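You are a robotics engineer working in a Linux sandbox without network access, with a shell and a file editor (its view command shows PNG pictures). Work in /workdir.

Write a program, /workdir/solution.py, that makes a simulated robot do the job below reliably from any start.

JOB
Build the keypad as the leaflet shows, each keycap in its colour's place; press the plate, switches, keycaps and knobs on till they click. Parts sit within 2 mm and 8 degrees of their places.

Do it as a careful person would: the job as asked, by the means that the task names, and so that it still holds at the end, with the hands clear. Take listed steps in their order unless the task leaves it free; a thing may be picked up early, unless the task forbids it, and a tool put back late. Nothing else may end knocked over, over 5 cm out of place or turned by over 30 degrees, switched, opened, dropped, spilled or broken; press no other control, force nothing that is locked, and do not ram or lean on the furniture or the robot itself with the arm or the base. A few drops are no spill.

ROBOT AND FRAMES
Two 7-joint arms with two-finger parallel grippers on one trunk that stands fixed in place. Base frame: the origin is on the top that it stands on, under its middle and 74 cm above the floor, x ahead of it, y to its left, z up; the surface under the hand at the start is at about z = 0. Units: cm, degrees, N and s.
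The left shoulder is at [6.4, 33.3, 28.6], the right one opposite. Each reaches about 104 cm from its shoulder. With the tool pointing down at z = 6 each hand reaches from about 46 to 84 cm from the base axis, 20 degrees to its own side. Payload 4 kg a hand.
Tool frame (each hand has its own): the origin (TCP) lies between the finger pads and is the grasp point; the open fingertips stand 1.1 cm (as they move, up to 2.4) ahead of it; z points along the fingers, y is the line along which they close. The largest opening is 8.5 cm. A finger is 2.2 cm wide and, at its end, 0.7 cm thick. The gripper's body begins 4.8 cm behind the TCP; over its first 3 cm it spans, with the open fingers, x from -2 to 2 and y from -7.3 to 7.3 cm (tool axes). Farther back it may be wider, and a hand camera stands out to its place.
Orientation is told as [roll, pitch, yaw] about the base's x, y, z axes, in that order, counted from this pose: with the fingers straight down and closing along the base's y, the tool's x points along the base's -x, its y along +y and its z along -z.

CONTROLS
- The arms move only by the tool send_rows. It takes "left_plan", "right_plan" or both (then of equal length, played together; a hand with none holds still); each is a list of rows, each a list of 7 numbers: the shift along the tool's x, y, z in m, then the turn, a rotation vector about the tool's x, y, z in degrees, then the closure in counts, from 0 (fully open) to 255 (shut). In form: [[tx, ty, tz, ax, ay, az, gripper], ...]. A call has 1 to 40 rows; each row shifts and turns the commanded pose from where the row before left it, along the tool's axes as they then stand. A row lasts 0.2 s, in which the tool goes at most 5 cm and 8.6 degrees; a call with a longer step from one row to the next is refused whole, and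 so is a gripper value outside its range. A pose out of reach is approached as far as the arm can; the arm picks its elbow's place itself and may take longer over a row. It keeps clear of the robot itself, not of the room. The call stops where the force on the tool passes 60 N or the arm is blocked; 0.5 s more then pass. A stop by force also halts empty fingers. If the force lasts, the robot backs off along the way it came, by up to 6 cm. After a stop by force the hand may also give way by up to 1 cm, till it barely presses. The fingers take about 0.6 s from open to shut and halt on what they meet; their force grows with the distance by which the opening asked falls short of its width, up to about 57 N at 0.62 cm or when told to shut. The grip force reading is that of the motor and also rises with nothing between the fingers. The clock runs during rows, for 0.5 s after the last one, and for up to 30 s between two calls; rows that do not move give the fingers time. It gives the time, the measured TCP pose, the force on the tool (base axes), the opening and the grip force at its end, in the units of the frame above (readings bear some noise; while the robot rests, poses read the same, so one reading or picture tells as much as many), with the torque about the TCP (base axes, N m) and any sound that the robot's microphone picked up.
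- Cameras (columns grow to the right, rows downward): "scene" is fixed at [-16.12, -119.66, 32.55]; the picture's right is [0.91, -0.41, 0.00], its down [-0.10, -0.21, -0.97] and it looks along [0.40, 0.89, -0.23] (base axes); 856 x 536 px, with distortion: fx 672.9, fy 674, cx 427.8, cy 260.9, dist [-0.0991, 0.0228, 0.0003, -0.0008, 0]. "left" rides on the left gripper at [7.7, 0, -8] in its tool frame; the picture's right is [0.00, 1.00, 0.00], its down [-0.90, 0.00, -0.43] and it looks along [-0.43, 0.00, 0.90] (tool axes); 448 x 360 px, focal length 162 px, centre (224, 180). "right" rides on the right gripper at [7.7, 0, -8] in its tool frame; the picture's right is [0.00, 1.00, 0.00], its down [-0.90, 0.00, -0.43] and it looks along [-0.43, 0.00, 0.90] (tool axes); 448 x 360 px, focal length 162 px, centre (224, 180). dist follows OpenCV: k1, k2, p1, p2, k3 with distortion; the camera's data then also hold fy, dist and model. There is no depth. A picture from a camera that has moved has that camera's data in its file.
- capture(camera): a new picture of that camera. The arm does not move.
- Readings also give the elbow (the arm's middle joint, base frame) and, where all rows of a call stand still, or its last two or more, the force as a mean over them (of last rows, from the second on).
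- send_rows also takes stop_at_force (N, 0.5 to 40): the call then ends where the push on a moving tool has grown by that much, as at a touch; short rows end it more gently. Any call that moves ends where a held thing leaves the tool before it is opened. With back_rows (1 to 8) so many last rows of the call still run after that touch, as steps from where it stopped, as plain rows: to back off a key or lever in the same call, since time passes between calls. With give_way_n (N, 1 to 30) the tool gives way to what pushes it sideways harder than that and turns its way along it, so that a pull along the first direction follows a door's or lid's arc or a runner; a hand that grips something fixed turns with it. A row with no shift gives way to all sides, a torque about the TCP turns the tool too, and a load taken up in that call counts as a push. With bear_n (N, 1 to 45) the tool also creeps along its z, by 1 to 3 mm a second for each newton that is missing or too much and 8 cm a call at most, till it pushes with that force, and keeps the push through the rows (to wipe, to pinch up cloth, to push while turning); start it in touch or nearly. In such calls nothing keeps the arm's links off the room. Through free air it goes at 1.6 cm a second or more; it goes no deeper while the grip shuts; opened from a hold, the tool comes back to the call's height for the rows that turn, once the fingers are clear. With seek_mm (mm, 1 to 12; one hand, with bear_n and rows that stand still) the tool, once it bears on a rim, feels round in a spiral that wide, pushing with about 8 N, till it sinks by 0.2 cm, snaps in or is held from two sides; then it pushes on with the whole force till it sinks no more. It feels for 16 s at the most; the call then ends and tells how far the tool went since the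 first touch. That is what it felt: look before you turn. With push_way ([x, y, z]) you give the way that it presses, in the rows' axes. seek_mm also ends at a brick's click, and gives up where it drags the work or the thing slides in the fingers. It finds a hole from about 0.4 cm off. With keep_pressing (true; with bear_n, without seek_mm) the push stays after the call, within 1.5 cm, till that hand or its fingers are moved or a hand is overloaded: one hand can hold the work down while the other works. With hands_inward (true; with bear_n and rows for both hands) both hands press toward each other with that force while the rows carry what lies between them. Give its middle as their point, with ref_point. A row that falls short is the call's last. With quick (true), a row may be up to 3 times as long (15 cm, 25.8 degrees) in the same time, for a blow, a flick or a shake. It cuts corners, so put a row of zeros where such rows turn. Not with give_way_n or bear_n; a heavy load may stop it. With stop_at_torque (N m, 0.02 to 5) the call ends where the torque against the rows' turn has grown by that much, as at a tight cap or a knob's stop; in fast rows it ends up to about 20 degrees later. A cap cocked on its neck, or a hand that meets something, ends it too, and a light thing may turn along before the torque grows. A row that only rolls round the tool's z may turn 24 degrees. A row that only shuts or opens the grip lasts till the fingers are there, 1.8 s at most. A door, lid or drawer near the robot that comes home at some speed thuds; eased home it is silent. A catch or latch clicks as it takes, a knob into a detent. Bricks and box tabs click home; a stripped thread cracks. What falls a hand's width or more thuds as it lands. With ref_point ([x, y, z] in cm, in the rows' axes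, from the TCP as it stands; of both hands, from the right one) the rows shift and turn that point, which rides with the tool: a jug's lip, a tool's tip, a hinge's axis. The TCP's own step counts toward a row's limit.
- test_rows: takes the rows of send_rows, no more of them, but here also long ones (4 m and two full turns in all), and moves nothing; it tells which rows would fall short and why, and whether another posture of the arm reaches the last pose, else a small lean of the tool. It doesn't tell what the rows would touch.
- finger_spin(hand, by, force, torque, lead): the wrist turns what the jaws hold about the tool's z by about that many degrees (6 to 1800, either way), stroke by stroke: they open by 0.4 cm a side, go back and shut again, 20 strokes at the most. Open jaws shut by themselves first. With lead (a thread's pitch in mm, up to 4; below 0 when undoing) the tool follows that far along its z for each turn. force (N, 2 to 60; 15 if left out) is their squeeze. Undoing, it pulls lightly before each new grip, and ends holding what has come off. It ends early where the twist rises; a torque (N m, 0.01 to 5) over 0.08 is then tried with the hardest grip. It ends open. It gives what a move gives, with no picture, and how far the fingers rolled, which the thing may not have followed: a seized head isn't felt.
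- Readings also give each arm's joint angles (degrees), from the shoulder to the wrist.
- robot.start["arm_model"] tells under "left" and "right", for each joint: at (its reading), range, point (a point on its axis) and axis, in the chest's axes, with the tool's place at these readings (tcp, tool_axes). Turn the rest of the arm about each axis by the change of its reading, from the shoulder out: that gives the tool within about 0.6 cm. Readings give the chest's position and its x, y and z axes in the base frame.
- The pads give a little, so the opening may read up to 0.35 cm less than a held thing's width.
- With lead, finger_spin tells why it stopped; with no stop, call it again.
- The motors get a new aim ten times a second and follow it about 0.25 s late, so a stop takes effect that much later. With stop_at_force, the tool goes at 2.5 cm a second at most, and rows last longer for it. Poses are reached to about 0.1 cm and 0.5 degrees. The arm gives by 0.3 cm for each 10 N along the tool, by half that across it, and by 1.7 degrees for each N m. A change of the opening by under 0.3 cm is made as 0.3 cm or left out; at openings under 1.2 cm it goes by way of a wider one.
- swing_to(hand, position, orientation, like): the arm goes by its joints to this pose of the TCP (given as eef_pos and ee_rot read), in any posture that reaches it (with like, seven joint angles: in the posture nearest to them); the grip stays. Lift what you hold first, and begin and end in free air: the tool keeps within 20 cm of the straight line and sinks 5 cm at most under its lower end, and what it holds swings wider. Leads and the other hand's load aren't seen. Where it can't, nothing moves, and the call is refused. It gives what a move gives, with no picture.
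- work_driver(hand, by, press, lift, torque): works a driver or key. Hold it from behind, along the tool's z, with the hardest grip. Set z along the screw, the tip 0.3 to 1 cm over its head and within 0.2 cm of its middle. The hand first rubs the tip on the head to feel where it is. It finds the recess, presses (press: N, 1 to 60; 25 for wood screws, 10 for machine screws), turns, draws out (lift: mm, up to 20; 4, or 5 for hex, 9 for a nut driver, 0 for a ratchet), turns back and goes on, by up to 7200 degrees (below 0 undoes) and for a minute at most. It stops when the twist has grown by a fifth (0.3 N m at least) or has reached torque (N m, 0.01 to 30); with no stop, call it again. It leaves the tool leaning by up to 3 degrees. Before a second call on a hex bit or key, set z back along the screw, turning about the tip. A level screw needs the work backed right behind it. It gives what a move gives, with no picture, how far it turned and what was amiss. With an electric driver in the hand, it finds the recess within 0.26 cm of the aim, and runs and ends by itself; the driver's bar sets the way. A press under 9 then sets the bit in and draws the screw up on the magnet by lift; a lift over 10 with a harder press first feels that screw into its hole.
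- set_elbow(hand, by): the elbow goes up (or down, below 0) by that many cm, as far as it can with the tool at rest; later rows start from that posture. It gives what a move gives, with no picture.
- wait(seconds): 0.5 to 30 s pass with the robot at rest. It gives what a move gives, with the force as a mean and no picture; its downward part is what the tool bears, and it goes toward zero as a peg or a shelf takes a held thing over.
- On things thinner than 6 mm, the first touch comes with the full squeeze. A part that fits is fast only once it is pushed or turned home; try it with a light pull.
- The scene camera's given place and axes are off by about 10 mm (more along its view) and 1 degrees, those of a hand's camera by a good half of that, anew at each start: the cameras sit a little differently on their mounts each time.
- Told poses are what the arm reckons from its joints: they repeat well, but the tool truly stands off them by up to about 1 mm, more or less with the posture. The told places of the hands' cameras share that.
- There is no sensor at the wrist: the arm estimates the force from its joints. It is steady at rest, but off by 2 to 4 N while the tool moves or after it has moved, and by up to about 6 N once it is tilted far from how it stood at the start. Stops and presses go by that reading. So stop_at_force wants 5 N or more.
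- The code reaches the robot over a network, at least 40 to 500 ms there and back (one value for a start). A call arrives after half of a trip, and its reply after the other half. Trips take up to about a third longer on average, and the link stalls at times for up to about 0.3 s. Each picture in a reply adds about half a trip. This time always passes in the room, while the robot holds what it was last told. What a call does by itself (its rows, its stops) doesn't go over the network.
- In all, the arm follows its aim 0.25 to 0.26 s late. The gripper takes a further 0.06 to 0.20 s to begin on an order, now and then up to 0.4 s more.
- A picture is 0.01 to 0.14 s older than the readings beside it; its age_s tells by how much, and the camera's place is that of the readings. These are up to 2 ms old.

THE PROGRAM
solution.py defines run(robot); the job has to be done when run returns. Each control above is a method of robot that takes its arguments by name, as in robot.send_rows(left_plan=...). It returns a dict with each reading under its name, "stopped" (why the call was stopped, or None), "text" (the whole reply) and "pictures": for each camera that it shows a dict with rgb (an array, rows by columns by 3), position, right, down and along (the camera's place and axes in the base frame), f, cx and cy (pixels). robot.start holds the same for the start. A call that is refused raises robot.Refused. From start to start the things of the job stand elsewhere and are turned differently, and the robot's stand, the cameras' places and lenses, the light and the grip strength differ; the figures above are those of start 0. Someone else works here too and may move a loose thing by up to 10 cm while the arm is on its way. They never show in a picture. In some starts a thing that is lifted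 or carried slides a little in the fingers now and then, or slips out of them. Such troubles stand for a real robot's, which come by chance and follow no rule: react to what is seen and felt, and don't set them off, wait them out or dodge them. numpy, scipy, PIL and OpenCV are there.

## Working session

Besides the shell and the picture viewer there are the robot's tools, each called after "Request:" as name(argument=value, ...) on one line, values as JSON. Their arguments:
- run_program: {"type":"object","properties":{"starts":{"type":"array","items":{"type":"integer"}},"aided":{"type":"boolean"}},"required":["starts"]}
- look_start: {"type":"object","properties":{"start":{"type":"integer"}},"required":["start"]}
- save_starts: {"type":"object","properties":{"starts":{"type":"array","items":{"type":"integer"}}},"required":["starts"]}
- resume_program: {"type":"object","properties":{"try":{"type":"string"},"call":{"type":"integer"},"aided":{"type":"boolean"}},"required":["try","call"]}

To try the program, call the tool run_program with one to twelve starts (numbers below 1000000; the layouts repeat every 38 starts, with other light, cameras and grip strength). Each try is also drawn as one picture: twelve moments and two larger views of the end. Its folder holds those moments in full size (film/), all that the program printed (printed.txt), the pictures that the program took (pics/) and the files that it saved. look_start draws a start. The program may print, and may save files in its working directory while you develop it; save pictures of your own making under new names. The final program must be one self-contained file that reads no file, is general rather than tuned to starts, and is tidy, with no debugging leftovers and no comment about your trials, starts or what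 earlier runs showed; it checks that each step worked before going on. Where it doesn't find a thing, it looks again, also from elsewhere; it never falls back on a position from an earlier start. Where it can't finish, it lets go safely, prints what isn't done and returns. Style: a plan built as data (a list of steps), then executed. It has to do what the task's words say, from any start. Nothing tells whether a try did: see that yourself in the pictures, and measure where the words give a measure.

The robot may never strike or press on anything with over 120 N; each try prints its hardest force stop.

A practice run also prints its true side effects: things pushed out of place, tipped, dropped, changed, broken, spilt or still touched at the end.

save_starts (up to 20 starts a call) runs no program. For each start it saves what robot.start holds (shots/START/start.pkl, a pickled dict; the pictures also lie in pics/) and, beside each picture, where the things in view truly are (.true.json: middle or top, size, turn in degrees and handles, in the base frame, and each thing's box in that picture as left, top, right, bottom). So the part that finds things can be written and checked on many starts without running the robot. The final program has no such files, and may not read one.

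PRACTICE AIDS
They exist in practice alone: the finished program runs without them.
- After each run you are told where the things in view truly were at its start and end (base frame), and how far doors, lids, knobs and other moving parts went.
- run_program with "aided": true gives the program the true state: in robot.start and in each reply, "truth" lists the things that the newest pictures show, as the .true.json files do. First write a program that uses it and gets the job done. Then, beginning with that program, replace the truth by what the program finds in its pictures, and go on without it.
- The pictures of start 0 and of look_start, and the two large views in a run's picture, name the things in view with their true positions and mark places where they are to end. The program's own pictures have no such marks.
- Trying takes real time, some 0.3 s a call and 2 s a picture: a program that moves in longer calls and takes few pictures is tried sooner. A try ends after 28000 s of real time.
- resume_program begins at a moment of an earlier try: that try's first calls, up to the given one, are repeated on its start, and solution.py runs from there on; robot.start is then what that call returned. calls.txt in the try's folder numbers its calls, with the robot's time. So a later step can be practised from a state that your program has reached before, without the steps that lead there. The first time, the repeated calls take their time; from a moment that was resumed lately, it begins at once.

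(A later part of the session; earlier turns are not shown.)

View /workdir/tmp/a.png

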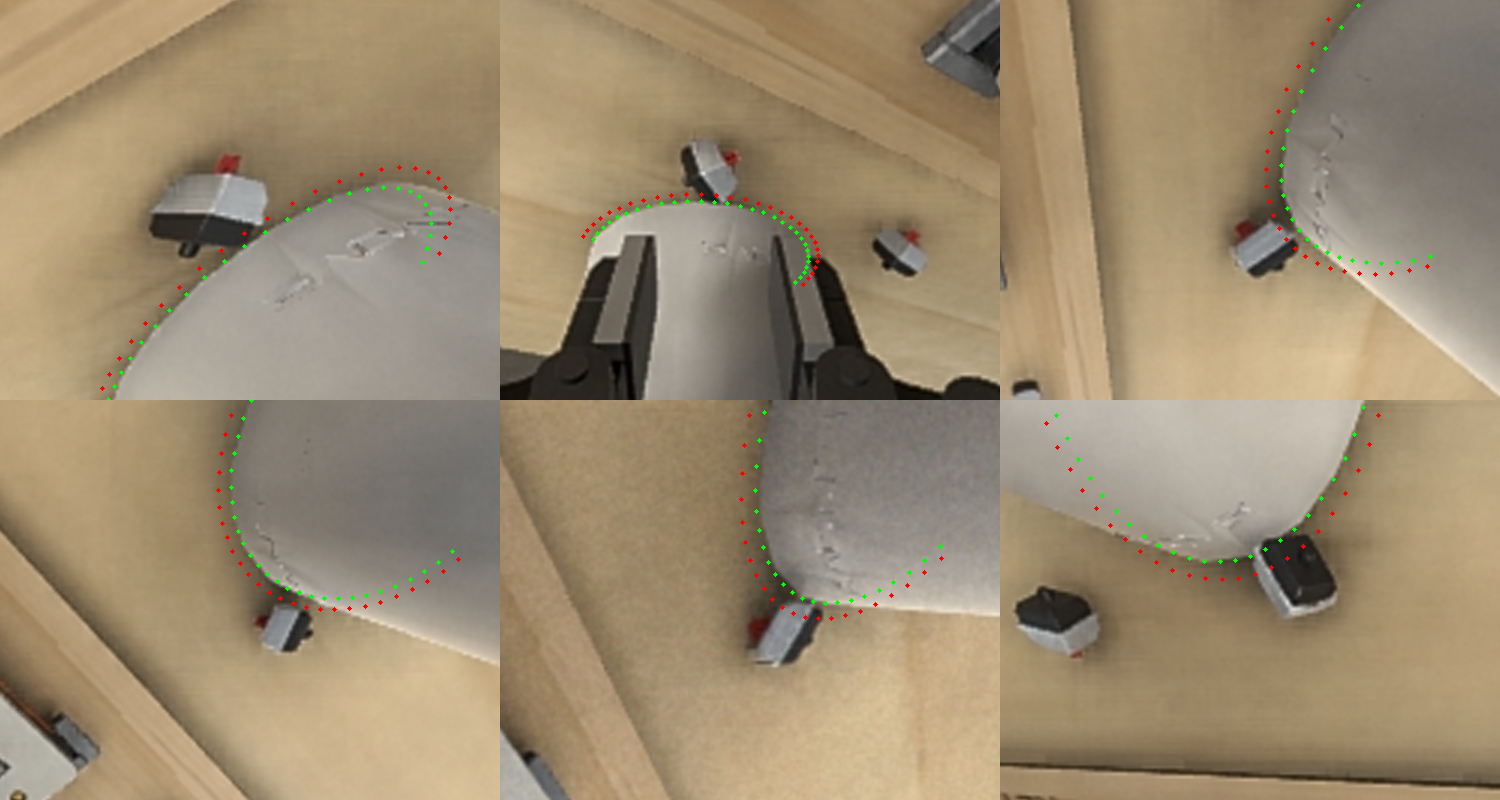

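```bash
cd /workdir && wc -l src/* && cat src/50_bench.py
```

```text
    24 src/00_head.py
   141 src/10_geom.py
   434 src/20_arm.py
   314 src/30_edges.py
   263 src/40_parts.py
   393 src/50_bench.py
   313 src/60_grasps.py
   557 src/70_job.py
    25 src/x1.py
    15 src/x2.py
    32 src/x3.py
    35 src/x4.py
    12 src/x5.py
    34 src/x6.py
    35 src/x7.py
    14 src/x8.py
    27 src/x9.py
    57 src/x_base.py
    54 src/x_env.py
    26 src/y1.py
    41 src/y_lab.py
   105 src/z_debug.py
  2951 total
# ---------------------------------------------------------------- what lies on the bench

# The kit's frame lies on the bench under the middle of the case, with x toward the leaflet and y along the case.
BOARD = ((-5.7, -32, 0), (13.3, 32, 1))
FIXTURES = ([((8, y - 0.5, 1), (11.2, y + 0.5, 2.2)) for y in (-18.9, -6.3, 6.3, 18.9)]
            + [((x - 0.5, 15.8, 1), (x + 0.5, 28.4, 1.45)) for x in (-2.8, 2.8)]
            + [((a * x, b * y, 1), (a * 3, b * 11.5, 1.7))
               for a in (1, -1) for b in (1, -1) for x, y in ((2.4, 9.2), (0.9, 10.9))])
LEAFLET_WIDTH, LEAFLET_SLOPE, LEAFLET_LEAN = 42.0, 32.0, 33.0
CLUTTER = 9.0           # nothing else near the kit is taller
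CELL = 0.25


class Slab:
    """The shape of a long part, as boxes. level is the height of its underside as the kit is laid out."""

    long = True

    def __init__(self, name, level, blocks):
        self.name, self.level, self.blocks = name, level, blocks
        self.points = np.vstack([skin(low, high, 0.8) for low, high in blocks])

    def solids(self, T, slack=0.0):
        return [Box(T, np.subtract(low, slack), np.add(high, slack)) for low, high in self.blocks]


CASE = Slab("case", 1.0, [((-2.3, -10.8, 0), (2.3, 10.8, CASE_HEIGHT))] + [
    ((-0.2, y - 0.2, 0), (0.2, y + 0.2, 1.8)) for y in PINS])
CIRCUIT_BOARD = Slab("circuit board", 2.2, [((-2.3, -10.7, 0), (2.3, 10.7, BOARD_HEIGHT))] + [
    ((-half, y - half, 0), (half, y + half, top)) for y in SHAFTS for half, top in ((0.65, 0.85), (0.36, 2.6))])
PLATE = Slab("plate", 2.2, [((-2.3, -10.8, 0), (2.3, 10.8, PLATE_HEIGHT))])


def level_grid(frame, low, high, height):
    """Points on a level plane, a CELL apart (x by y by 3)."""
    x, y = np.meshgrid(*(np.arange(a, b, CELL) for a, b in zip(low, high)), indexing="ij")
    return apply(frame, np.stack([x, y, np.full_like(x, height)], -1))


def disc(radius):
    ticks = np.arange(-int(radius / CELL), int(radius / CELL) + 1) * CELL
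    return np.hypot(*np.meshgrid(ticks, ticks)) <= radius


def mean_in(image, shape):
    return cv2.filter2D(np.float32(image), -1, np.float32(shape) / shape.sum(), borderType=cv2.BORDER_CONSTANT)


def spot_long_part(name, shot, height):
    """A rough pose of a long part that a picture from above shows, or None."""
    points = level_grid(np.eye(4), shot.camera[:2, 3] - 36, shot.camera[:2, 3] + 36, height + 0.5)
    wood, white, black, *hues = np.moveaxis(shot.tints, 2, 0)
    looks = {"circuit board": hues[list(HUES).index("green")], "plate": white * ramp(shot.light, -0.35, -0.1),
             "case": (white + black) * ramp(shot.light, 0.0, -0.3)}[name]
    seen = shot.sees(points)
    image = np.float32(seen * sample(np.float32(looks), shot.project(points)))
    offsets = np.stack(np.meshgrid(*[np.arange(-52, 53) * CELL] * 2, indexing="ij"), -1)
    best, found = 0.3, None
    for yaw in range(-90, 90, 3):
        across, along = np.moveaxis(np.abs(offsets @ turn(Z, yaw)[:2, :2]), 2, 0)
        beyond = np.maximum(across - 2.25, along - 10.75)
        inside, around = (beyond < 0) & ((beyond > -1) | (name == "circuit board")), (beyond > 0) & (beyond < 1)
        score = cv2.filter2D(image, -1, np.float32(inside / inside.sum() - around / around.sum()))
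        if score.max() > best:
            place = points[np.unravel_index(score.argmax(), score.shape)]
            best, found = score.max(), pose(np.r_[place[:2], height], turn(Z, yaw))
    return found


def outline_mask(shot, solids, slack=2):
    """1 where a picture shows these solids."""
    mask = np.zeros(shot.free.shape, np.uint8)
    for solid in solids:
        ahead = apply(inverse(shot.camera), solid.corners)
        pairs = [(a, b) for a in ahead for b in ahead if a[2] >= 1 > b[2]]
        ahead = np.array([a for a in ahead if a[2] >= 1] + [a + (b - a) * (a[2] - 1) / (a[2] - b[2]) for a, b in pairs])
        if len(ahead):
            pixels = shot.project(apply(shot.camera, ahead))
            cv2.fillConvexPoly(mask, cv2.convexHull(np.round(pixels).astype(np.int32)), 1)
    return cv2.dilate(mask, np.ones((2 * slack + 1,) * 2, np.uint8))


class Carving:
    """What the pictures show at each point over the bench: wood through it, or something of which tint."""

    LEVELS = np.array([0.4, 0.9, 1.4, 1.9, 2.4, 2.9, 3.5, 4.5, 6.0, 7.5])
    LOW, HIGH = np.array([-19.0, -47.0]), np.array([24.0, 47.0])

    def __init__(self, kit, shots, solids, board, leaflet):
        """solids are the kit's grey things, board is the green one."""
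        self.kit = kit
        self.points = np.array([level_grid(kit, self.LOW, self.HIGH, level) for level in self.LEVELS])
        self.sums = np.zeros(self.points.shape[:3] + (len(TINTS),), np.float32)
        base = Room([Box(kit, *BOARD)])
        for shot in shots:
            image = shot.tints * (shot.free * (1 - outline_mask(shot, leaflet)))[..., None]
            grey, green = 1 - outline_mask(shot, solids), 1 - outline_mask(shot, board)
            for tint in ("white", "black", "yellow"):
                image[..., TINTS.index(tint)] *= grey * green
            image[..., TINTS.index("green")] *= green
            for level, points, sums in zip(self.LEVELS, self.points, self.sums):
                depth = apply(inverse(shot.camera), points)[..., 2]
                weight = (depth > 3) * np.minimum(1, (22 / np.linalg.norm(points - shot.camera[:3, 3], axis=2)) ** 2)
                if level < BOARD[1][2]:
                    weight *= ~base.hides(shot.camera[:3, 3], points.reshape(-1, 3), 0).reshape(weight.shape)
                sums += sample(image, shot.project(points)) * np.float32(weight)[..., None]
        self.wood, self.stuff = self.sums[..., 0], self.sums[..., 1:].sum(3)
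        self.full = (self.stuff + 0.1 > 2 * self.wood) & (self.wood < 1.0)
        beside = Room([Box(kit, BOARD[0], (*BOARD[1][:2], 9)), *leaflet]).distance(self.points[1]) > 0.3
        core = ndimage.binary_opening(self.full[1] & beside, disc(1.6))
        self.bulky = ndimage.binary_dilation(core, disc(0.75)) & self.full[:2].any(0) & beside

    def lumps(self):
        """The small things: the middle of each, and how much of it has each tint."""
        share = self.sums[:7, ..., 1:] / (self.stuff + 2 * self.wood + 0.25)[:7, ..., None]
        inside = np.array([mean_in(layer, disc(0.55)) for layer in share])
        around = np.array([mean_in(layer.sum(2), disc(2.0) & ~np.pad(disc(1.5), 2)) for layer in share])
        firm = ndimage.uniform_filter1d(inside.sum(3) - 0.7 * around, 2, 0, mode="constant")
        firm[:, ndimage.binary_dilation(self.bulky, disc(0.5))] = 0
        found = []
        while firm.max() > 0.45:
            index = np.unravel_index(firm.argmax(), firm.shape)
            place = self.points[index] - 0.25 * Z
            found.append((place, dict(zip(TINTS[1:], inside[index] / inside[index].sum()))))
            firm[:, np.linalg.norm(self.points[0, ..., :2] - place[:2], axis=2) < 1.6] = 0
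        return found

    def leaflet_foot(self):
        """The frame in the middle of the leaflet's lower edge, or None."""
        share = self.stuff[2] / (self.stuff[2] + 2 * self.wood[2] + 0.1)
        behind = apply(inverse(self.kit), self.points[2])[..., 0] >= BOARD[1][0]
        offsets = np.stack(np.meshgrid(np.arange(-14, 15) * CELL, np.arange(-92, 93) * CELL, indexing="ij"), -1)
        best, found = 0.4, None
        for yaw in range(-4, 5):
            x, y = np.moveaxis(offsets @ turn(Z, yaw)[:2, :2], 2, 0)
            y = np.abs(y) - LEAFLET_WIDTH / 2
            front = np.clip(x / CELL, -1, 1) * ramp(np.abs(x), 1.25, 1.0) * (y < 0)
            ends = -np.clip(y / CELL, -1, 1) * ramp(np.abs(y), 1.75, 1.5) * ramp(np.abs(x - 1.6), 1.6, 1.35)
            score = behind * sum(cv2.filter2D(share, -1, np.float32(k / np.abs(k).sum())) for k in (front, ends))
            if score.max() > best:
                place = self.points[2][np.unravel_index(score.argmax(), score.shape)]
                best, found = score.max(), pose(place * (1, 1, 0), self.kit[:3, :3] @ turn(Z, yaw))
        return found

    def clutter(self):
        """Whatever else stands round the kit, or may stand where no picture shows the bench."""
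        full = np.logical_and.accumulate(np.r_[[self.bulky], self.full[1:]], 0)
        tops = np.r_[0, self.LEVELS[1:], CLUTTER][full.sum(0)]
        return Heap(self.kit @ pose(np.r_[self.LOW, 0]), ndimage.grey_opening(tops, footprint=disc(0.5)))


class Heap:
    """An obstacle that is given by its height over each CELL."""

    def __init__(self, frame, tops):
        self.pose, self.tops = frame, tops
        free = tops[..., None] <= np.arange(0, CLUTTER + 2, 2 * CELL)
        steps = np.array([CELL, CELL, 2 * CELL])
        self.field = np.float32(ndimage.distance_transform_edt(free, steps) - CELL / 2
                                - ndimage.distance_transform_edt(~free, steps))
        self.steps, self.corners = steps, apply(frame, corners((0, 0, 0), np.r_[np.array(tops.shape) * CELL, CLUTTER]))

    def distance(self, points):
        local = (points - self.pose[:3, 3]) @ self.pose[:3, :3]
        index = np.clip(np.round(local / self.steps).astype(int), 0, np.array(self.field.shape) - 1)
        return np.maximum(self.field[tuple(index.T)], local[:, 2] - CLUTTER)

    def entry(self, eye, rays):
        lengths = np.arange(2, 24, 1.0)
        inside = (self.distance((eye + lengths[:, None, None] * rays).reshape(-1, 3)) < -0.3).reshape(len(lengths), -1)
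        return np.where(inside.any(0), lengths[inside.argmax(0)], np.inf)


def read_colours(shots, foot):
    """The keycaps' colours from left to right, as the leaflet's rows of six patches show them, or None."""
    sheet = foot @ pose(R=turn(Y, LEAFLET_LEAN - 90))
    points = level_grid(sheet, (0, -LEAFLET_WIDTH / 2), (LEAFLET_SLOPE, LEAFLET_WIDTH / 2), 0)
    votes = {}
    for shot in shots:
        image = sample(shot.tints, shot.project(points)) * shot.sees(points)[..., None]
        patches = []
        for hue in HUES:
            _, _, stats, middles = cv2.connectedComponentsWithStats(np.uint8(image[..., TINTS.index(hue)] > 0.5))
            patches.append(middles[1:][(stats[1:, 4] >= 5) & (stats[1:, 4] < 80)] * CELL)
        for seed in patches[0] if all(len(middles) for middles in patches) else ():
            row = np.array([middles[np.linalg.norm(middles - seed, axis=1).argmin()] for middles in patches])
            order = np.argsort(-row[:, 0])
            steps = np.diff(row[order], axis=0)
            if np.abs(steps - steps.mean(0)).max() < 0.3 * abs(steps.mean(0)[0]):
                colours = tuple(np.array(list(HUES))[order].tolist())
                votes[colours] = votes.get(colours, 0) + 1
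    best = max(votes, key=votes.get, default=None)
    return best if best and votes[best] >= max(2, 0.7 * sum(votes.values())) else None


@dataclass(eq=False)
class Part:
    """A part of the keypad, or with no kind a lump that wasn't recognised."""
    kind: object
    colour: str
    pose: np.ndarray
    failures: list = field(default_factory=list)        # the tool's poses in grasps that came to nothing
    presses: int = 0                                    # how often it was pressed in its seat without a click

    @property
    def place(self):
        return self.pose[:3, 3]

    @property
    def long(self):
        return bool(self.kind) and self.kind.long

    @property
    def tilt(self):
        return angle(self.pose[:3, 2], Z)

    def solids(self, slack=0.0):
        if self.kind:
            return self.kind.solids(self.pose, slack)
        return [Box(self.pose, (-0.9, -0.9, -1), (0.9, 0.9, 0.6), 0.9)]


def alike(a, b):
    return (a.kind, a.colour) == (b.kind, b.colour)


def best_shots(shots, point, room, count):
    """The nearest pictures that show a point and what is round it, from different sides."""
    round_it = point + np.vstack([np.eye(3), -np.eye(3)[:2]]) * 0.8
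    ways = {shot: shot.camera[:3, 3] - point for shot in shots
            if shot.sees(round_it).all() and not room.hides(shot.camera[:3, 3], round_it[2:3], 0.3).any()}
    chosen = []
    while ways and len(chosen) < count:
        shot = min(ways, key=lambda s: np.linalg.norm(ways[s]) * (1 + sum(
            np.exp(-(angle(ways[s], other.camera[:3, 3] - point) / 20) ** 2) for other in chosen)))
        chosen.append(shot)
        del ways[shot]
    return chosen


def main_hue(shots, place):
    """The hue of which the pictures show the most round a place, or None if they show little of any."""
    points = place + skin((-0.5, -0.5, 0), (0.5, 0.5, 0.3), 0.25)
    shares = np.mean([sample(shot.tints, shot.project(points)).mean(0)[-len(HUES):] for shot in shots], 0)
    return list(HUES)[shares.argmax()] if shares.max() > 0.2 else None


def recognise(options, place, shots, room, tries, likely=None):
    """The part that the pictures show at a place, of the kinds and colours that it may have, or None."""
    fits = [(search(kind, colour, shots, place, room, tries)[0], kind, colour) for kind, colour in options if shots]
    parts = [(fit.score + 0.3 * (kind is likely), Part(kind, colour, fit.pose))
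             for fit, kind, colour in fits if fit.convincing]
    return max(parts, key=lambda rated: rated[0])[1] if parts else None


def around(frame, low, high, top, far=150):
    """Four boxes round a rectangle."""
    return [Box(frame, (*a, 0), (*b, top)) for a, b in (
        ((-far, -far), (low[0], far)), ((high[0], -far), (far, far)),
        ((-far, -far), (far, low[1])), ((-far, high[1]), (far, far)))]


class Bench:
    """What is known of the things on the bench."""

    LYING = 3.0         # no small part that lies about is taller

    def __init__(self, shoulders):
        self.top = Box(np.eye(4), (-100, -150, -10), (100, 150, 0))
        self.shoulders = shoulders
        self.others = [Box(np.eye(4), (x, -150, 0), (100, 150, top)) for x, top in ((-100, 21), (45, 60))]
        self.kit = self.keypad = None   # keypad is the pose of the case
        self.astray = False             # whether the keypad has been missed there
        self.board, self.fixtures, self.clutter = [], [], []
        self.feet = []                  # the frame at the leaflet's foot, or the outermost places that it may have
        self.loose = []                 # the parts that lie about
        self.fitted = []                # the parts of the keypad, with their poses in its frame

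    def stand(self, more=0.0):
        """The robot's fixed parts, taken so much wider."""
        return [*(rod(shoulder * (1, 1, 0), shoulder + 3 * Z, Hand.LINK + more) for shoulder in self.shoulders),
                Box(np.eye(4), (-13, -6.5 - more, 0), (7.5 + more, 6.5 + more, 13 + more)),
                rod(12 * Z, 80 * Z - 16 * X, 2.5 + more)]

    def leaflet(self, slack=0.0):
        """The wedge on which the leaflet stands."""
        half = LEAFLET_WIDTH / 2 + slack
        return [box for foot in self.feet for box in (
            Box(foot @ pose(R=turn(Y, LEAFLET_LEAN)), (-slack, -half, 0), (10, half, LEAFLET_SLOPE + slack)),
            Box(foot, (10, -half, 0), (20, half, 15)))]

    def lay_out(self, poses):
        """Takes the poses of the long parts. What stands round the kit stays unknown."""
        self.keypad = poses[CASE.name]
        self.kit = pose(self.keypad[:3, 3] * (1, 1, 0), turn(Z, heading(self.keypad[:3, 0])))
        self.fitted = [Part(CASE, None, np.eye(4))]
        self.loose = [Part(kind, None, poses[kind.name]) for kind in (CIRCUIT_BOARD, PLATE)]
        self.board, self.fixtures = [Box(self.kit, *BOARD)], [Box(self.kit, *box) for box in FIXTURES]
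        self.feet = [self.kit @ pose((BOARD[1][0] - 0.2, y, 0)) for y in (-7.5, 7.5)]
        self.others = [Box(self.kit, (Carving.HIGH[0], -150, 0), (100, 150, 60)), *around(self.kit, *BOARD, CLUTTER)]

    def carve(self, shots, hidden):
        parts = self.built() + [part for part in self.loose if part.long]
        grey = [solid for part in parts if part.kind in (CASE, PLATE) for solid in part.solids()]
        green = [solid for part in parts if part.kind is CIRCUIT_BOARD for solid in part.solids()]
        small = [solid for part in parts if not part.long for solid in part.solids()]
        return Carving(self.kit, shots, self.fixtures + grey, green, hidden + small)

    def map_out(self, shots):
        """Finds the leaflet and what else stands round the kit. Gives the frame at the leaflet's foot, or None."""
        foot = self.carve(shots, []).leaflet_foot()
        if foot is not None:
            self.feet = [foot]
            self.clutter = [self.carve(shots, self.leaflet(0.3)).clutter()]
            self.others[1:] = self.clutter + around(self.kit, Carving.LOW, Carving.HIGH, CLUTTER)
        return foot

    def take_stock(self, shots):
        """Adds the small parts that the pictures show and that aren't known yet."""
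        room, stand, leaflet = self.blinds(), Room(self.stand()), Room(self.leaflet())
        self.loose = [part for part in self.loose if part.kind or not best_shots(shots, part.place, room, 1)]
        for place, shares in self.carve(shots, leaflet.things).lumps():
            if stand.gap(place) < 1.0 or room.gap(place) < -0.2 or self.nearest(place) < 1.2:
                continue
            colour = max(HUES, key=shares.get)
            options = [(KEYCAP, colour)] if shares[colour] > 0.3 else []
            if shares[colour] < 0.6 or colour == "red":
                options += [(SWITCH, None), (KNOB, None)]
            part = recognise(options, place - 0.2 * Z, best_shots(shots, place, room, 4), room, 3)
            if part and self.nearest(part.place) > 1.4 and room.gap(apply(part.pose, part.kind.points)) < 0.45:
                self.loose.append(part)
            elif self.nearest(place) > 2.2 and leaflet.gap(place) > 1.3:
                self.loose.append(Part(None, colour if shares[colour] > 0.3 else None, pose(place)))

    def nearest(self, place):
        """How far the nearest known small part lies from a place."""
        return min((np.linalg.norm((part.place - place)[:2]) for part in self.loose if not part.long),
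                   default=np.inf)

    def topmost(self):
        """The last long part of the keypad."""
        return [part for part in self.fitted if part.long][-1]

    def built(self):
        return [Part(part.kind, part.colour, self.keypad @ part.pose) for part in self.fitted]

    def ground(self, sunk=0.0):
        return [Box(shifted(box.pose, -sunk * Z), -box.half, box.half) for box in [self.top] + self.board]

    def things(self, without=None, slack=0.0):
        """All that rises from the bench and the kit's board."""
        return (self.stand(Hand.BERTH + 1.5 * slack) + self.others + self.fixtures + self.leaflet(0.3)
                + [solid for part in self.built() for solid in part.solids()]
                + [solid for part in self.loose if part is not without for solid in part.solids(slack)])

    def blinds(self, without=None):
        """What is known to hide a part."""
        parts = [part for part in self.built() + self.loose if part.kind and part is not without]
        return Room(self.ground() + self.stand() + self.fixtures + self.leaflet()
                    + [solid for part in parts for solid in part.solids()])

    def blankets(self, without=None):
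        """Covers over all that may lie about and over the keypad, for the hands to travel above."""
        covers = [Box(np.eye(4), (-100, -150, 0), (100, 150, self.LYING))]
        if self.fitted:
            top = max(part.place[2] + part.kind.points[:, 2].max() for part in self.fitted)
            covers.append(Box(self.keypad, (-2.4, -10.9, 0), (2.4, 10.9, top)))
        for part in self.loose:
            if part.kind and not part.long and part is not without:
                points = apply(part.pose, part.kind.points)
                if points[:, 2].max() > self.LYING:
                    covers.append(Box(np.eye(4), points.min(0) * (1, 1, 0) - 0.3, points.max(0) + (0.3, 0.3, 0)))
        return covers

    def settled(self, kind, T):
        """A pose found in pictures, set right on the bench or the kit's board where it lies on one of them."""
        if angle(T[:3, 2], Z) < 7 and min(abs(T[2, 3] + kind.low - level) for level in (0, BOARD[1][2])) < 0.3:
            T = pose(T[:3, 3], turn(Z, heading(T[:3, 0])))
        gaps = apply(T, kind.points)[:, 2].min() - np.array([0, BOARD[1][2]])
        gap = gaps[np.abs(gaps).argmin()]
        return shifted(T, -gap * Z) if abs(gap) < 0.3 else T

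    def spots(self, without):
        """The freest places on the kit's board, for laying a part down."""
        places = level_grid(self.kit, np.add(BOARD[0][:2], 2.5), np.subtract(BOARD[1][:2], 2.5), BOARD[1][2])
        places = places[::2, ::2].reshape(-1, 3)
        others = Room(self.things(without))
        free = np.minimum(others.distance(places + 0.4 * Z, 4.0), others.distance(places + 5 * Z, 8.0) / 2)
        spots = []
        while free.max() > 2.0 and len(spots) < 14:
            spots.append(places[free.argmax()])
            free[np.linalg.norm(places - spots[-1], axis=1) < 4] = 0
        return spots
```

```bash
cd /workdir && cat src/60_grasps.py
```

```text
# ---------------------------------------------------------------- how to take a part, and where to bring it

CLEARANCE = 0.1         # the least gap between a pad and anything else
LEANS = range(-175, 181, 5)


def plane_grid(xs, zs):
    return np.stack(np.meshgrid(xs, zs), -1).reshape(-1, 2)


def pad_axes(lean):
    """The tool's x and z in the x-z plane of a part, as columns."""
    return facing(0, lean)[::2, ::2]


@dataclass(eq=False)
class Hold:
    """How the fingers take a kind of part. They close along the y of a frame that is the part's own, rolled."""
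    width: float
    face: tuple             # the half length, bottom and top of the strip on each side on which a pad bears
    rolls: range
    home: float = 0.0       # its height over the case's underside, when it is fitted
    slack: float = 0.0      # how far over that the fingers may have to let it go
    caught: float = 0.0     # if it stops higher than that over its home, it has missed its seat
    rests: tuple = ()       # each tilt at which it lies still, with the tilts from which it falls to it

    @functools.lru_cache(None)
    def grips(self, lean):
        """Where the middle of the fingertips may stand (x, z) with the tool at a lean, and the cost of each place."""
        half, low, high = self.face
        long = half > 2
        face = plane_grid(np.linspace(-half, half, 217 if long else 17), np.linspace(low, high, 5))
        tips = plane_grid(np.arange(-7, 7.1, 0.5) if long else np.arange(-1.6, 1.61, 0.1), np.arange(-1.3, 1.31, 0.05))
        local = (face - tips[:, None]) @ pad_axes(lean)
        covered = ramp(np.abs(local[..., 0]), 1.1, 0.98) * ramp(local[..., 1], 0, -0.12)
        share = covered.mean(1) * max(1, half / 1.1)
        off_centre = np.abs(covered @ face[:, 0] / (covered.sum(1) + 1e-9)) / half
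        depth = -local[..., 1].min(1)
        good = share > 0.22
        return tips[good], (1.6 * (1 - np.sqrt(share)) + (1.5 if long else 0.5) * off_centre + 0.03 * depth)[good]

    def tool(self, lean, tips):
        """The tool's pose in the rolled frame."""
        R = facing(0, lean)
        return pose(np.array([tips[0], 0, tips[1]]) - R[:, 2] * tip_reach(self.width), R)


HOLDS = {
    CIRCUIT_BOARD: Hold(4.4, (10.7, 0.0, BOARD_HEIGHT), range(90, 360, 180), CASE_HEIGHT, 0.22, 0.42),
    PLATE: Hold(4.6, (10.8, 0.15, PLATE_HEIGHT), range(90, 360, 180), CASE_HEIGHT + BOARD_HEIGHT, 0.02, 0.32),
    SWITCH: Hold(1.54, (0.78, -0.095, -0.015), range(0, 360, 90), 1.975, 0.3, 0.7, (
        (31, (31, 20, 40)), (0, (0,)), (75, (75, 65, 82)), (110, (110, 100)), (136, (136,)))),
    KEYCAP: Hold(1.8, (0.88, -0.5, 0.3), range(0, 360, 90), 3.08, 0.0, 0.32, (
        (0, (0, 15, 30, 40)), (93, (93, 80, 100)), (113, (113,)), (180, (180,)))),
    KNOB: Hold(2.0, (0.3, -0.55, 0.55), range(0, 360, 15), 3.4, 0.0, 0.8, (
        (0, (0, 15, 28)), (90, (90, 78, 102)), (180, (180,))))}
ANYHOW = Hold(0.9, (0.6, -1.1, -0.08), range(0, 360, 15))       # in a level frame at the top of a part, however it lies


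class Section:
    """The room for the pads on both sides of a part, in the plane across their closing line."""

    STEP = 0.2
    DEPTHS = np.array([0, 0.6, 1.2, 2.1, 3.0])
    OUTLINE = np.vstack([plane_grid(np.linspace(-1.1, 1.1, 9), [0]),
                         plane_grid([-1.1, 0, 1.1], np.linspace(-0.3, -3, 10))])
    LAYERS = np.searchsorted(DEPTHS, -OUTLINE[:, 1] - 0.01)

    def __init__(self, frame, hold, opening, room):
        self.hold = hold
        self.low = -np.array([min(hold.face[0], 6) + 5.6, 5.0])
        xs, zs = (np.arange(low, -low + self.STEP, self.STEP) for low in self.low)
        backs = opening / 2 + thickness(self.DEPTHS)
        ys = np.r_[np.linspace(hold.width / 2, backs[0], 4, endpoint=False), backs]
        points = np.stack(np.meshgrid(xs, np.r_[ys, -ys], zs, indexing="ij"), -1)
        gaps = room.distance(apply(frame, points), 0.6).reshape(len(xs), 2, len(ys), len(zs)).min(1)
        self.gaps = np.minimum.accumulate(gaps, 1)[:, 4:].transpose(1, 2, 0).astype(np.float32, "C")

    @functools.lru_cache(256)
    def blocked(self, lean):
        """For each of the hold's grips at a lean: infinite where the pads have no room, else 0."""
        tips, _ = self.hold.grips(lean)
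        if not len(tips):
            return np.zeros(0)
        cells = (tips[:, None] + self.OUTLINE @ pad_axes(lean).T - self.low) / self.STEP
        gaps = [sample(layer, cells[:, self.LAYERS == k]).min(1) for k, layer in enumerate(self.gaps)]
        return np.where(np.min(gaps, 0) >= CLEARANCE, 0, np.inf)


def hover(T, opening, blankets, load=NOTHING):
    """T, lifted over the blankets; the pads keep to their planes."""
    up = unit(Z - T[2, 1] * T[:3, 1])
    points = apply(T, np.vstack([finger_points(round(opening, 1)), palm_points(round(opening, 1)), load]))
    lift = max(1.5, (Bench.LYING + 0.6 - points[:, 2].min()) / up[2])
    while lift < 15 and blankets.gap(points + lift * up) < 0.55:
        lift += 0.25
    return shifted(T, lift * up)


def pinched(points):
    """How wide a thing is between the pads, from its points in the tool frame."""
    across = points[(np.abs(points[:, 0]) < 1.1) & (points[:, 2] < tip_reach(ANYHOW.width) - 0.1), 1]
    return np.ptp(across) if len(across) else 0.0


def standing(kind, tilt):
    """The pose of a part that is tipped about its y and touches the level plane through the origin."""
    R = turn(Y, tilt)
    return pose(-Z * (kind.points @ R[2]).min(), R)


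@dataclass(eq=False)
class Goal:
    """Where the rolled frame may be let go: in the pose release on any of the sites. It then falls to the pose rest."""
    sites: list
    release: np.ndarray
    rest: np.ndarray            # None in the keypad
    section: Section
    costs: dict                 # of each lean that it allows


@dataclass
class Move:
    """A way to take a part and to bring it somewhere."""
    hand: Hand
    hold: Hold
    width: float            # of the part between the fingers
    opening: float
    start: np.ndarray           # the part's pose, rolled to suit its goal
    grip: np.ndarray            # the tool's pose in the part's frame
    goal: np.ndarray
    rest: np.ndarray            # the pose in which it then lies; None in the keypad


class Planner:
    """Finds the moves that bring a loose part to its place in the keypad, by way of the bench where it has to."""

    # How much wider than a part the fingers open, the berth of loose things, and the reach to spare
    CARES = ((1.05, 0.3, 1.0), (0.6, 0.03, 0.4))

    def __init__(self, bench, hands, part, home):
        """hands are in the order of preference."""
        self.bench, self.hands, self.part, self.home, self.hold = bench, hands, part, home, HOLDS[part.kind]
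        self.blankets = Room(bench.blankets())
        ground = bench.ground(CLEARANCE * (part.kind is CIRCUIT_BOARD))     # so thin that the fingers need all of it
        self.rooms = {(hand, berth): Room(ground + bench.things(part, berth) + other.body(parked=True))
                      for hand, other in (hands, hands[::-1]) for _, berth, _ in self.CARES}
        self.budget = 30        # of poses on the bench from which to plan on

    def workable(self, hand, T, opening, berth, spare):
        """Whether a hand can come down to T and stand there, with some of its reach to spare."""
        room, opening = self.rooms[hand, berth], round(opening, 1)
        if not Chain.SPAN[0] + spare < hand.chain.span(T) < Chain.SPAN[1] - spare:
            return False
        if room.gap(apply(T, palm_points(opening)), 0.3) < 0.25:
            return False
        q = hand.chain.solve(T)
        if q is None or hand.bulk_gap(T, q, room, opening) < 0.25:
            return False
        way = between(T, hover(T, opening, self.blankets), 0.8)
        postures = hand.chain.follow(q, way) if hand.chain.span(way[-1]) < Chain.SPAN[1] - spare else None
        return postures is not None and hand.chain.solve(way[-1]) is not None and all(
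            hand.bulk_gap(A, posture, room, opening) > 0.2 and room.gap(apply(A, finger_points(opening))) > CLEARANCE / 2
            for A, posture in zip(way, postures))

    def seats(self):
        """The goals in the keypad. The camera is on the upper side, so that it looks down along the part."""
        hold, room = self.hold, self.rooms[self.hands[0], self.CARES[1][1]]
        if self.part.kind.long:
            costs = {lean: 0.025 * abs(lean) for lean in range(-10, 31, 5)}
        else:
            costs = {lean: 0.012 * abs(lean - 22) for lean in range(0, 41, 5)}
        sites = [self.home @ pose(R=turn(Z, roll)) for roll in (range(0, 360, 30) if self.part.kind is KNOB else (90, 270))]
        return [Goal([site], np.eye(4), None, Section(shifted(site, Z * (hold.slack + CLEARANCE)), hold,
                                                      hold.width + 0.8, room), costs) for site in sites]

    def sites(self):
        """Level frames on free spots of the kit's board; first those in which the hand leans along the board."""
        spots = sorted(self.bench.spots(self.part), key=lambda spot: np.linalg.norm(spot - self.part.place))
        return [pose(spot, self.bench.kit[:3, :3] @ turn(Z, yaw)) for yaws in (
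            (90, 270), (60, 120, 240, 300), (0, 180, 30, 150, 210, 330)) for spot in spots for yaw in yaws]

    def stage(self, hold, release, rest, tilt, cost):
        """A goal on the kit's board, with the rolled frame tipped by tilt."""
        slants = {lean: (lean - tilt + 180) % 360 - 180 for lean in LEANS}
        return Goal(self.sites, release, rest, Section(release, hold, 3.0, Room([self.bench.top])),
                    {lean: cost + 0.004 * abs(slant) for lean, slant in slants.items() if -40 <= slant <= 60})

    def stages(self):
        """The goals on the kit's board; the more upright the part comes to lie, the better."""
        kind, goals = self.part.kind, []
        for (rest, tilts), sign, drop in itertools.product(self.hold.rests, (1, -1), (0.0, 0.2, 0.4)):
            goals += [self.stage(self.hold, shifted(standing(kind, sign * tilt), drop * Z), standing(kind, sign * rest),
                                 sign * tilt, 1.5 * (rest > 40) + 1.5 * (rest > 100) + 1.2 * drop + 0.008 * abs(tilt - rest))
                      for tilt in tilts if sign > 0 or 0 < tilt < 180]
        return goals

    def ideas(self, T, goals, play, berth):
        """The grips on the part in pose T that leave the pads room there and at a goal, with their costs."""
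        hold, kind = goals[0].section.hold, self.part.kind
        if hold is ANYHOW:
            base = pose(np.r_[T[:2, 3], apply(T, kind.points)[:, 2].max()])
        else:
            base = T @ pose(R=turn(Z, heading(T[2, :2]) if kind is KNOB else 0))
        for roll in hold.rolls:
            frame = base @ pose(R=turn(Z, roll))
            if abs(frame[2, 1]) > 0.75:
                continue
            inner = inverse(frame) @ T if hold is ANYHOW or kind.long else np.eye(4)    # the part in the frame
            opening = play + (2 * np.abs(apply(inner, kind.points)[:, 1]).max() if hold is ANYHOW else hold.width)
            section = Section(frame, hold, opening, self.rooms[self.hands[0], berth])
            ends = [goal for goal in goals if not kind.long or goal.sites[0][:3, 0] @ frame[:3, 0] > 0]
            for lean in LEANS:
                slant = angle(frame[:3, :3] @ facing(0, lean)[:, 2], -Z)
                for goal in [goal for goal in ends if lean in goal.costs] if slant < 64 else ():
                    tips, costs = hold.grips(lean)
                    costs = costs + section.blocked(lean) + goal.section.blocked(lean)
                    if np.isfinite(costs).any():
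                        grip = hold.tool(lean, tips[costs.argmin()])
                        failed = sum(np.all(np.less(apart(frame @ grip, old), (3, 20))) for old in self.part.failures)
                        cost = costs.min() + goal.costs[lean] + 0.004 * slant + 0.6 * failed + 0.3 * opening
                        if hold is ANYHOW:
                            cost += 4 * (1 - pinched(apply(inverse(grip) @ inner, kind.points)) / (opening - play))
                        if failed < 2:
                            yield cost, opening, frame, inner, grip, goal

    def moves(self, T, goals):
        """The workable moves from pose T, the best first."""
        for play, berth, spare in self.CARES:
            rated, takes, tried = [], {}, set()
            for (cost, *idea, grip, goal), hand in itertools.product(self.ideas(T, goals, play, berth), self.hands):
                if goal.rest is None:
                    cost += 0.04 * max(hand.chain.span(goal.sites[0] @ grip) - 66, 0)
                rated.append((cost + 0.1 * self.hands.index(hand), hand, *idea, grip, goal))
            for _, hand, opening, frame, inner, grip, goal in sorted(rated, key=lambda idea: idea[0]):
                key = (hand, *np.round(frame @ grip, 1).ravel())
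                if key not in takes:
                    takes[key] = self.workable(hand, frame @ grip, opening, berth, spare)
                for site in goal.sites if takes[key] else ():
                    end, rest = site @ goal.release, None if goal.rest is None else site @ goal.rest @ inner
                    key = (hand, rest is None or round(rest[2, 2], 1), *np.round(site[:3, 3]),
                           *np.round((end @ grip)[:3, :3], 1).ravel())
                    if key not in tried and self.workable(hand, end @ grip, opening - play + 0.8, berth, 1.0):
                        yield Move(hand, goal.section.hold, opening - play, opening, frame @ inner,
                                   inverse(inner) @ grip, end @ inner, rest)
                    tried.add(key)

    def fingertip_pose(self, hand, point, overlap):
        """A pose in which the lower edge of a hand's shut fingertips overlaps a point of the keypad, or None."""
        options = []
        for yaw, lean in itertools.product((90, 270, 60, 120, 240, 300), (*range(10, 46, 5), *range(-45, -9, 5))):
            R = self.home[:3, :3] @ facing(yaw, lean)
            T = pose(point - R @ ((overlap - 1.1) * np.sign(lean), 0, tip_reach(0)), R)
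            options.append((abs(lean) + 0.3 * apart(T, hand.aim)[1] + 20 * bool(yaw % 90)
                            + 2 * max(hand.chain.span(T) - 66, 0), T))
        return next((T for _, T in sorted(options, key=lambda option: option[0])
                     if self.workable(hand, shifted(T, 0.3 * Z), 0.0, self.CARES[0][1], 0.5)), None)

    def shove(self):
        """How shut fingertips push the part out into the open: the hand, its first pose and its shift; or None."""
        place, points = self.part.place, apply(self.part.pose, self.part.kind.points)
        walls = Room(self.bench.things(self.part) + (self.bench.board if place[2] < BOARD[1][2] + 0.3 else []))
        room, options = self.rooms[self.hands[0], self.CARES[1][1]], []
        top, track = points[:, 2].max(), np.linspace(0, 3, 7)[:, None]
        for yaw in range(0, 360, 15):
            way = turn(Z, yaw) @ X
            free = walls.distance(place + track * way, 3.0)
            if free.min() < min(free[0], 1.0) - 0.1 or free[-1] < 1.3:
                continue
            for roll, lean, side, depth, aside in itertools.product(
                    range(0, 360, 90), (0, -22, 22), (0, -15, 15), (0.9, 0.6, 0.35), (0, -0.6, 0.6)):
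                R = facing(yaw + roll, lean, side)
                tips = (finger_points(0) - Z * tip_reach(0)) @ R.T
                start = np.r_[place[:2], top - depth - tips[:, 2].min()] + aside * np.cross(Z, way)
                front = (tips[tips[:, 2] + start[2] < top] @ way).max()
                start += (((points - place) @ way).min() - front - 0.25) * way
                if room.gap(start + tips + track[:, None] * way) > CLEARANCE:
                    cost = 0.02 * (abs(lean) + abs(side)) + abs(aside) - 2 * depth - free[-1]
                    options.append((cost, pose(start - R[:, 2] * tip_reach(0), R), track[-1] * way))
        for (_, T, shift), hand in itertools.product(sorted(options, key=lambda option: option[0]), self.hands):
            if all(self.workable(hand, shifted(T, k * shift), 0.0, self.CARES[1][1], 0.5) for k in (0, 1, 0.5)):
                return hand, T, shift
        return None

    def direct(self, T):
        return next(self.moves(T, self.seats), None)

    def detours(self, T):
        """The moves onto the kit's board: by the part's faces, else however the fingers can get at it."""
        yield from self.moves(T, self.stages)
        level = pose(Z * (np.ptp(apply(T, self.part.kind.points)[:, 2]) + 0.1))
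        yield from self.moves(T, [self.stage(ANYHOW, level, shifted(level, -0.1 * Z), 0, 0)])

    def first_move(self, T, depth=3):
        """The first move of a whole way from pose T into the keypad, or None."""
        move, hopeless = self.direct(T), []
        if move or not depth or self.part.kind.long:
            return move
        for move in self.detours(T):
            if any(np.all(np.less(apart(move.rest, other), (1, 10))) for other in hopeless):
                continue
            self.budget -= 1
            if self.first_move(move.rest, 0 if move.rest[2, 2] > 0.7 else depth - 1):
                return move
            hopeless.append(move.rest)
            if self.budget <= 0:
                break
        return None
```

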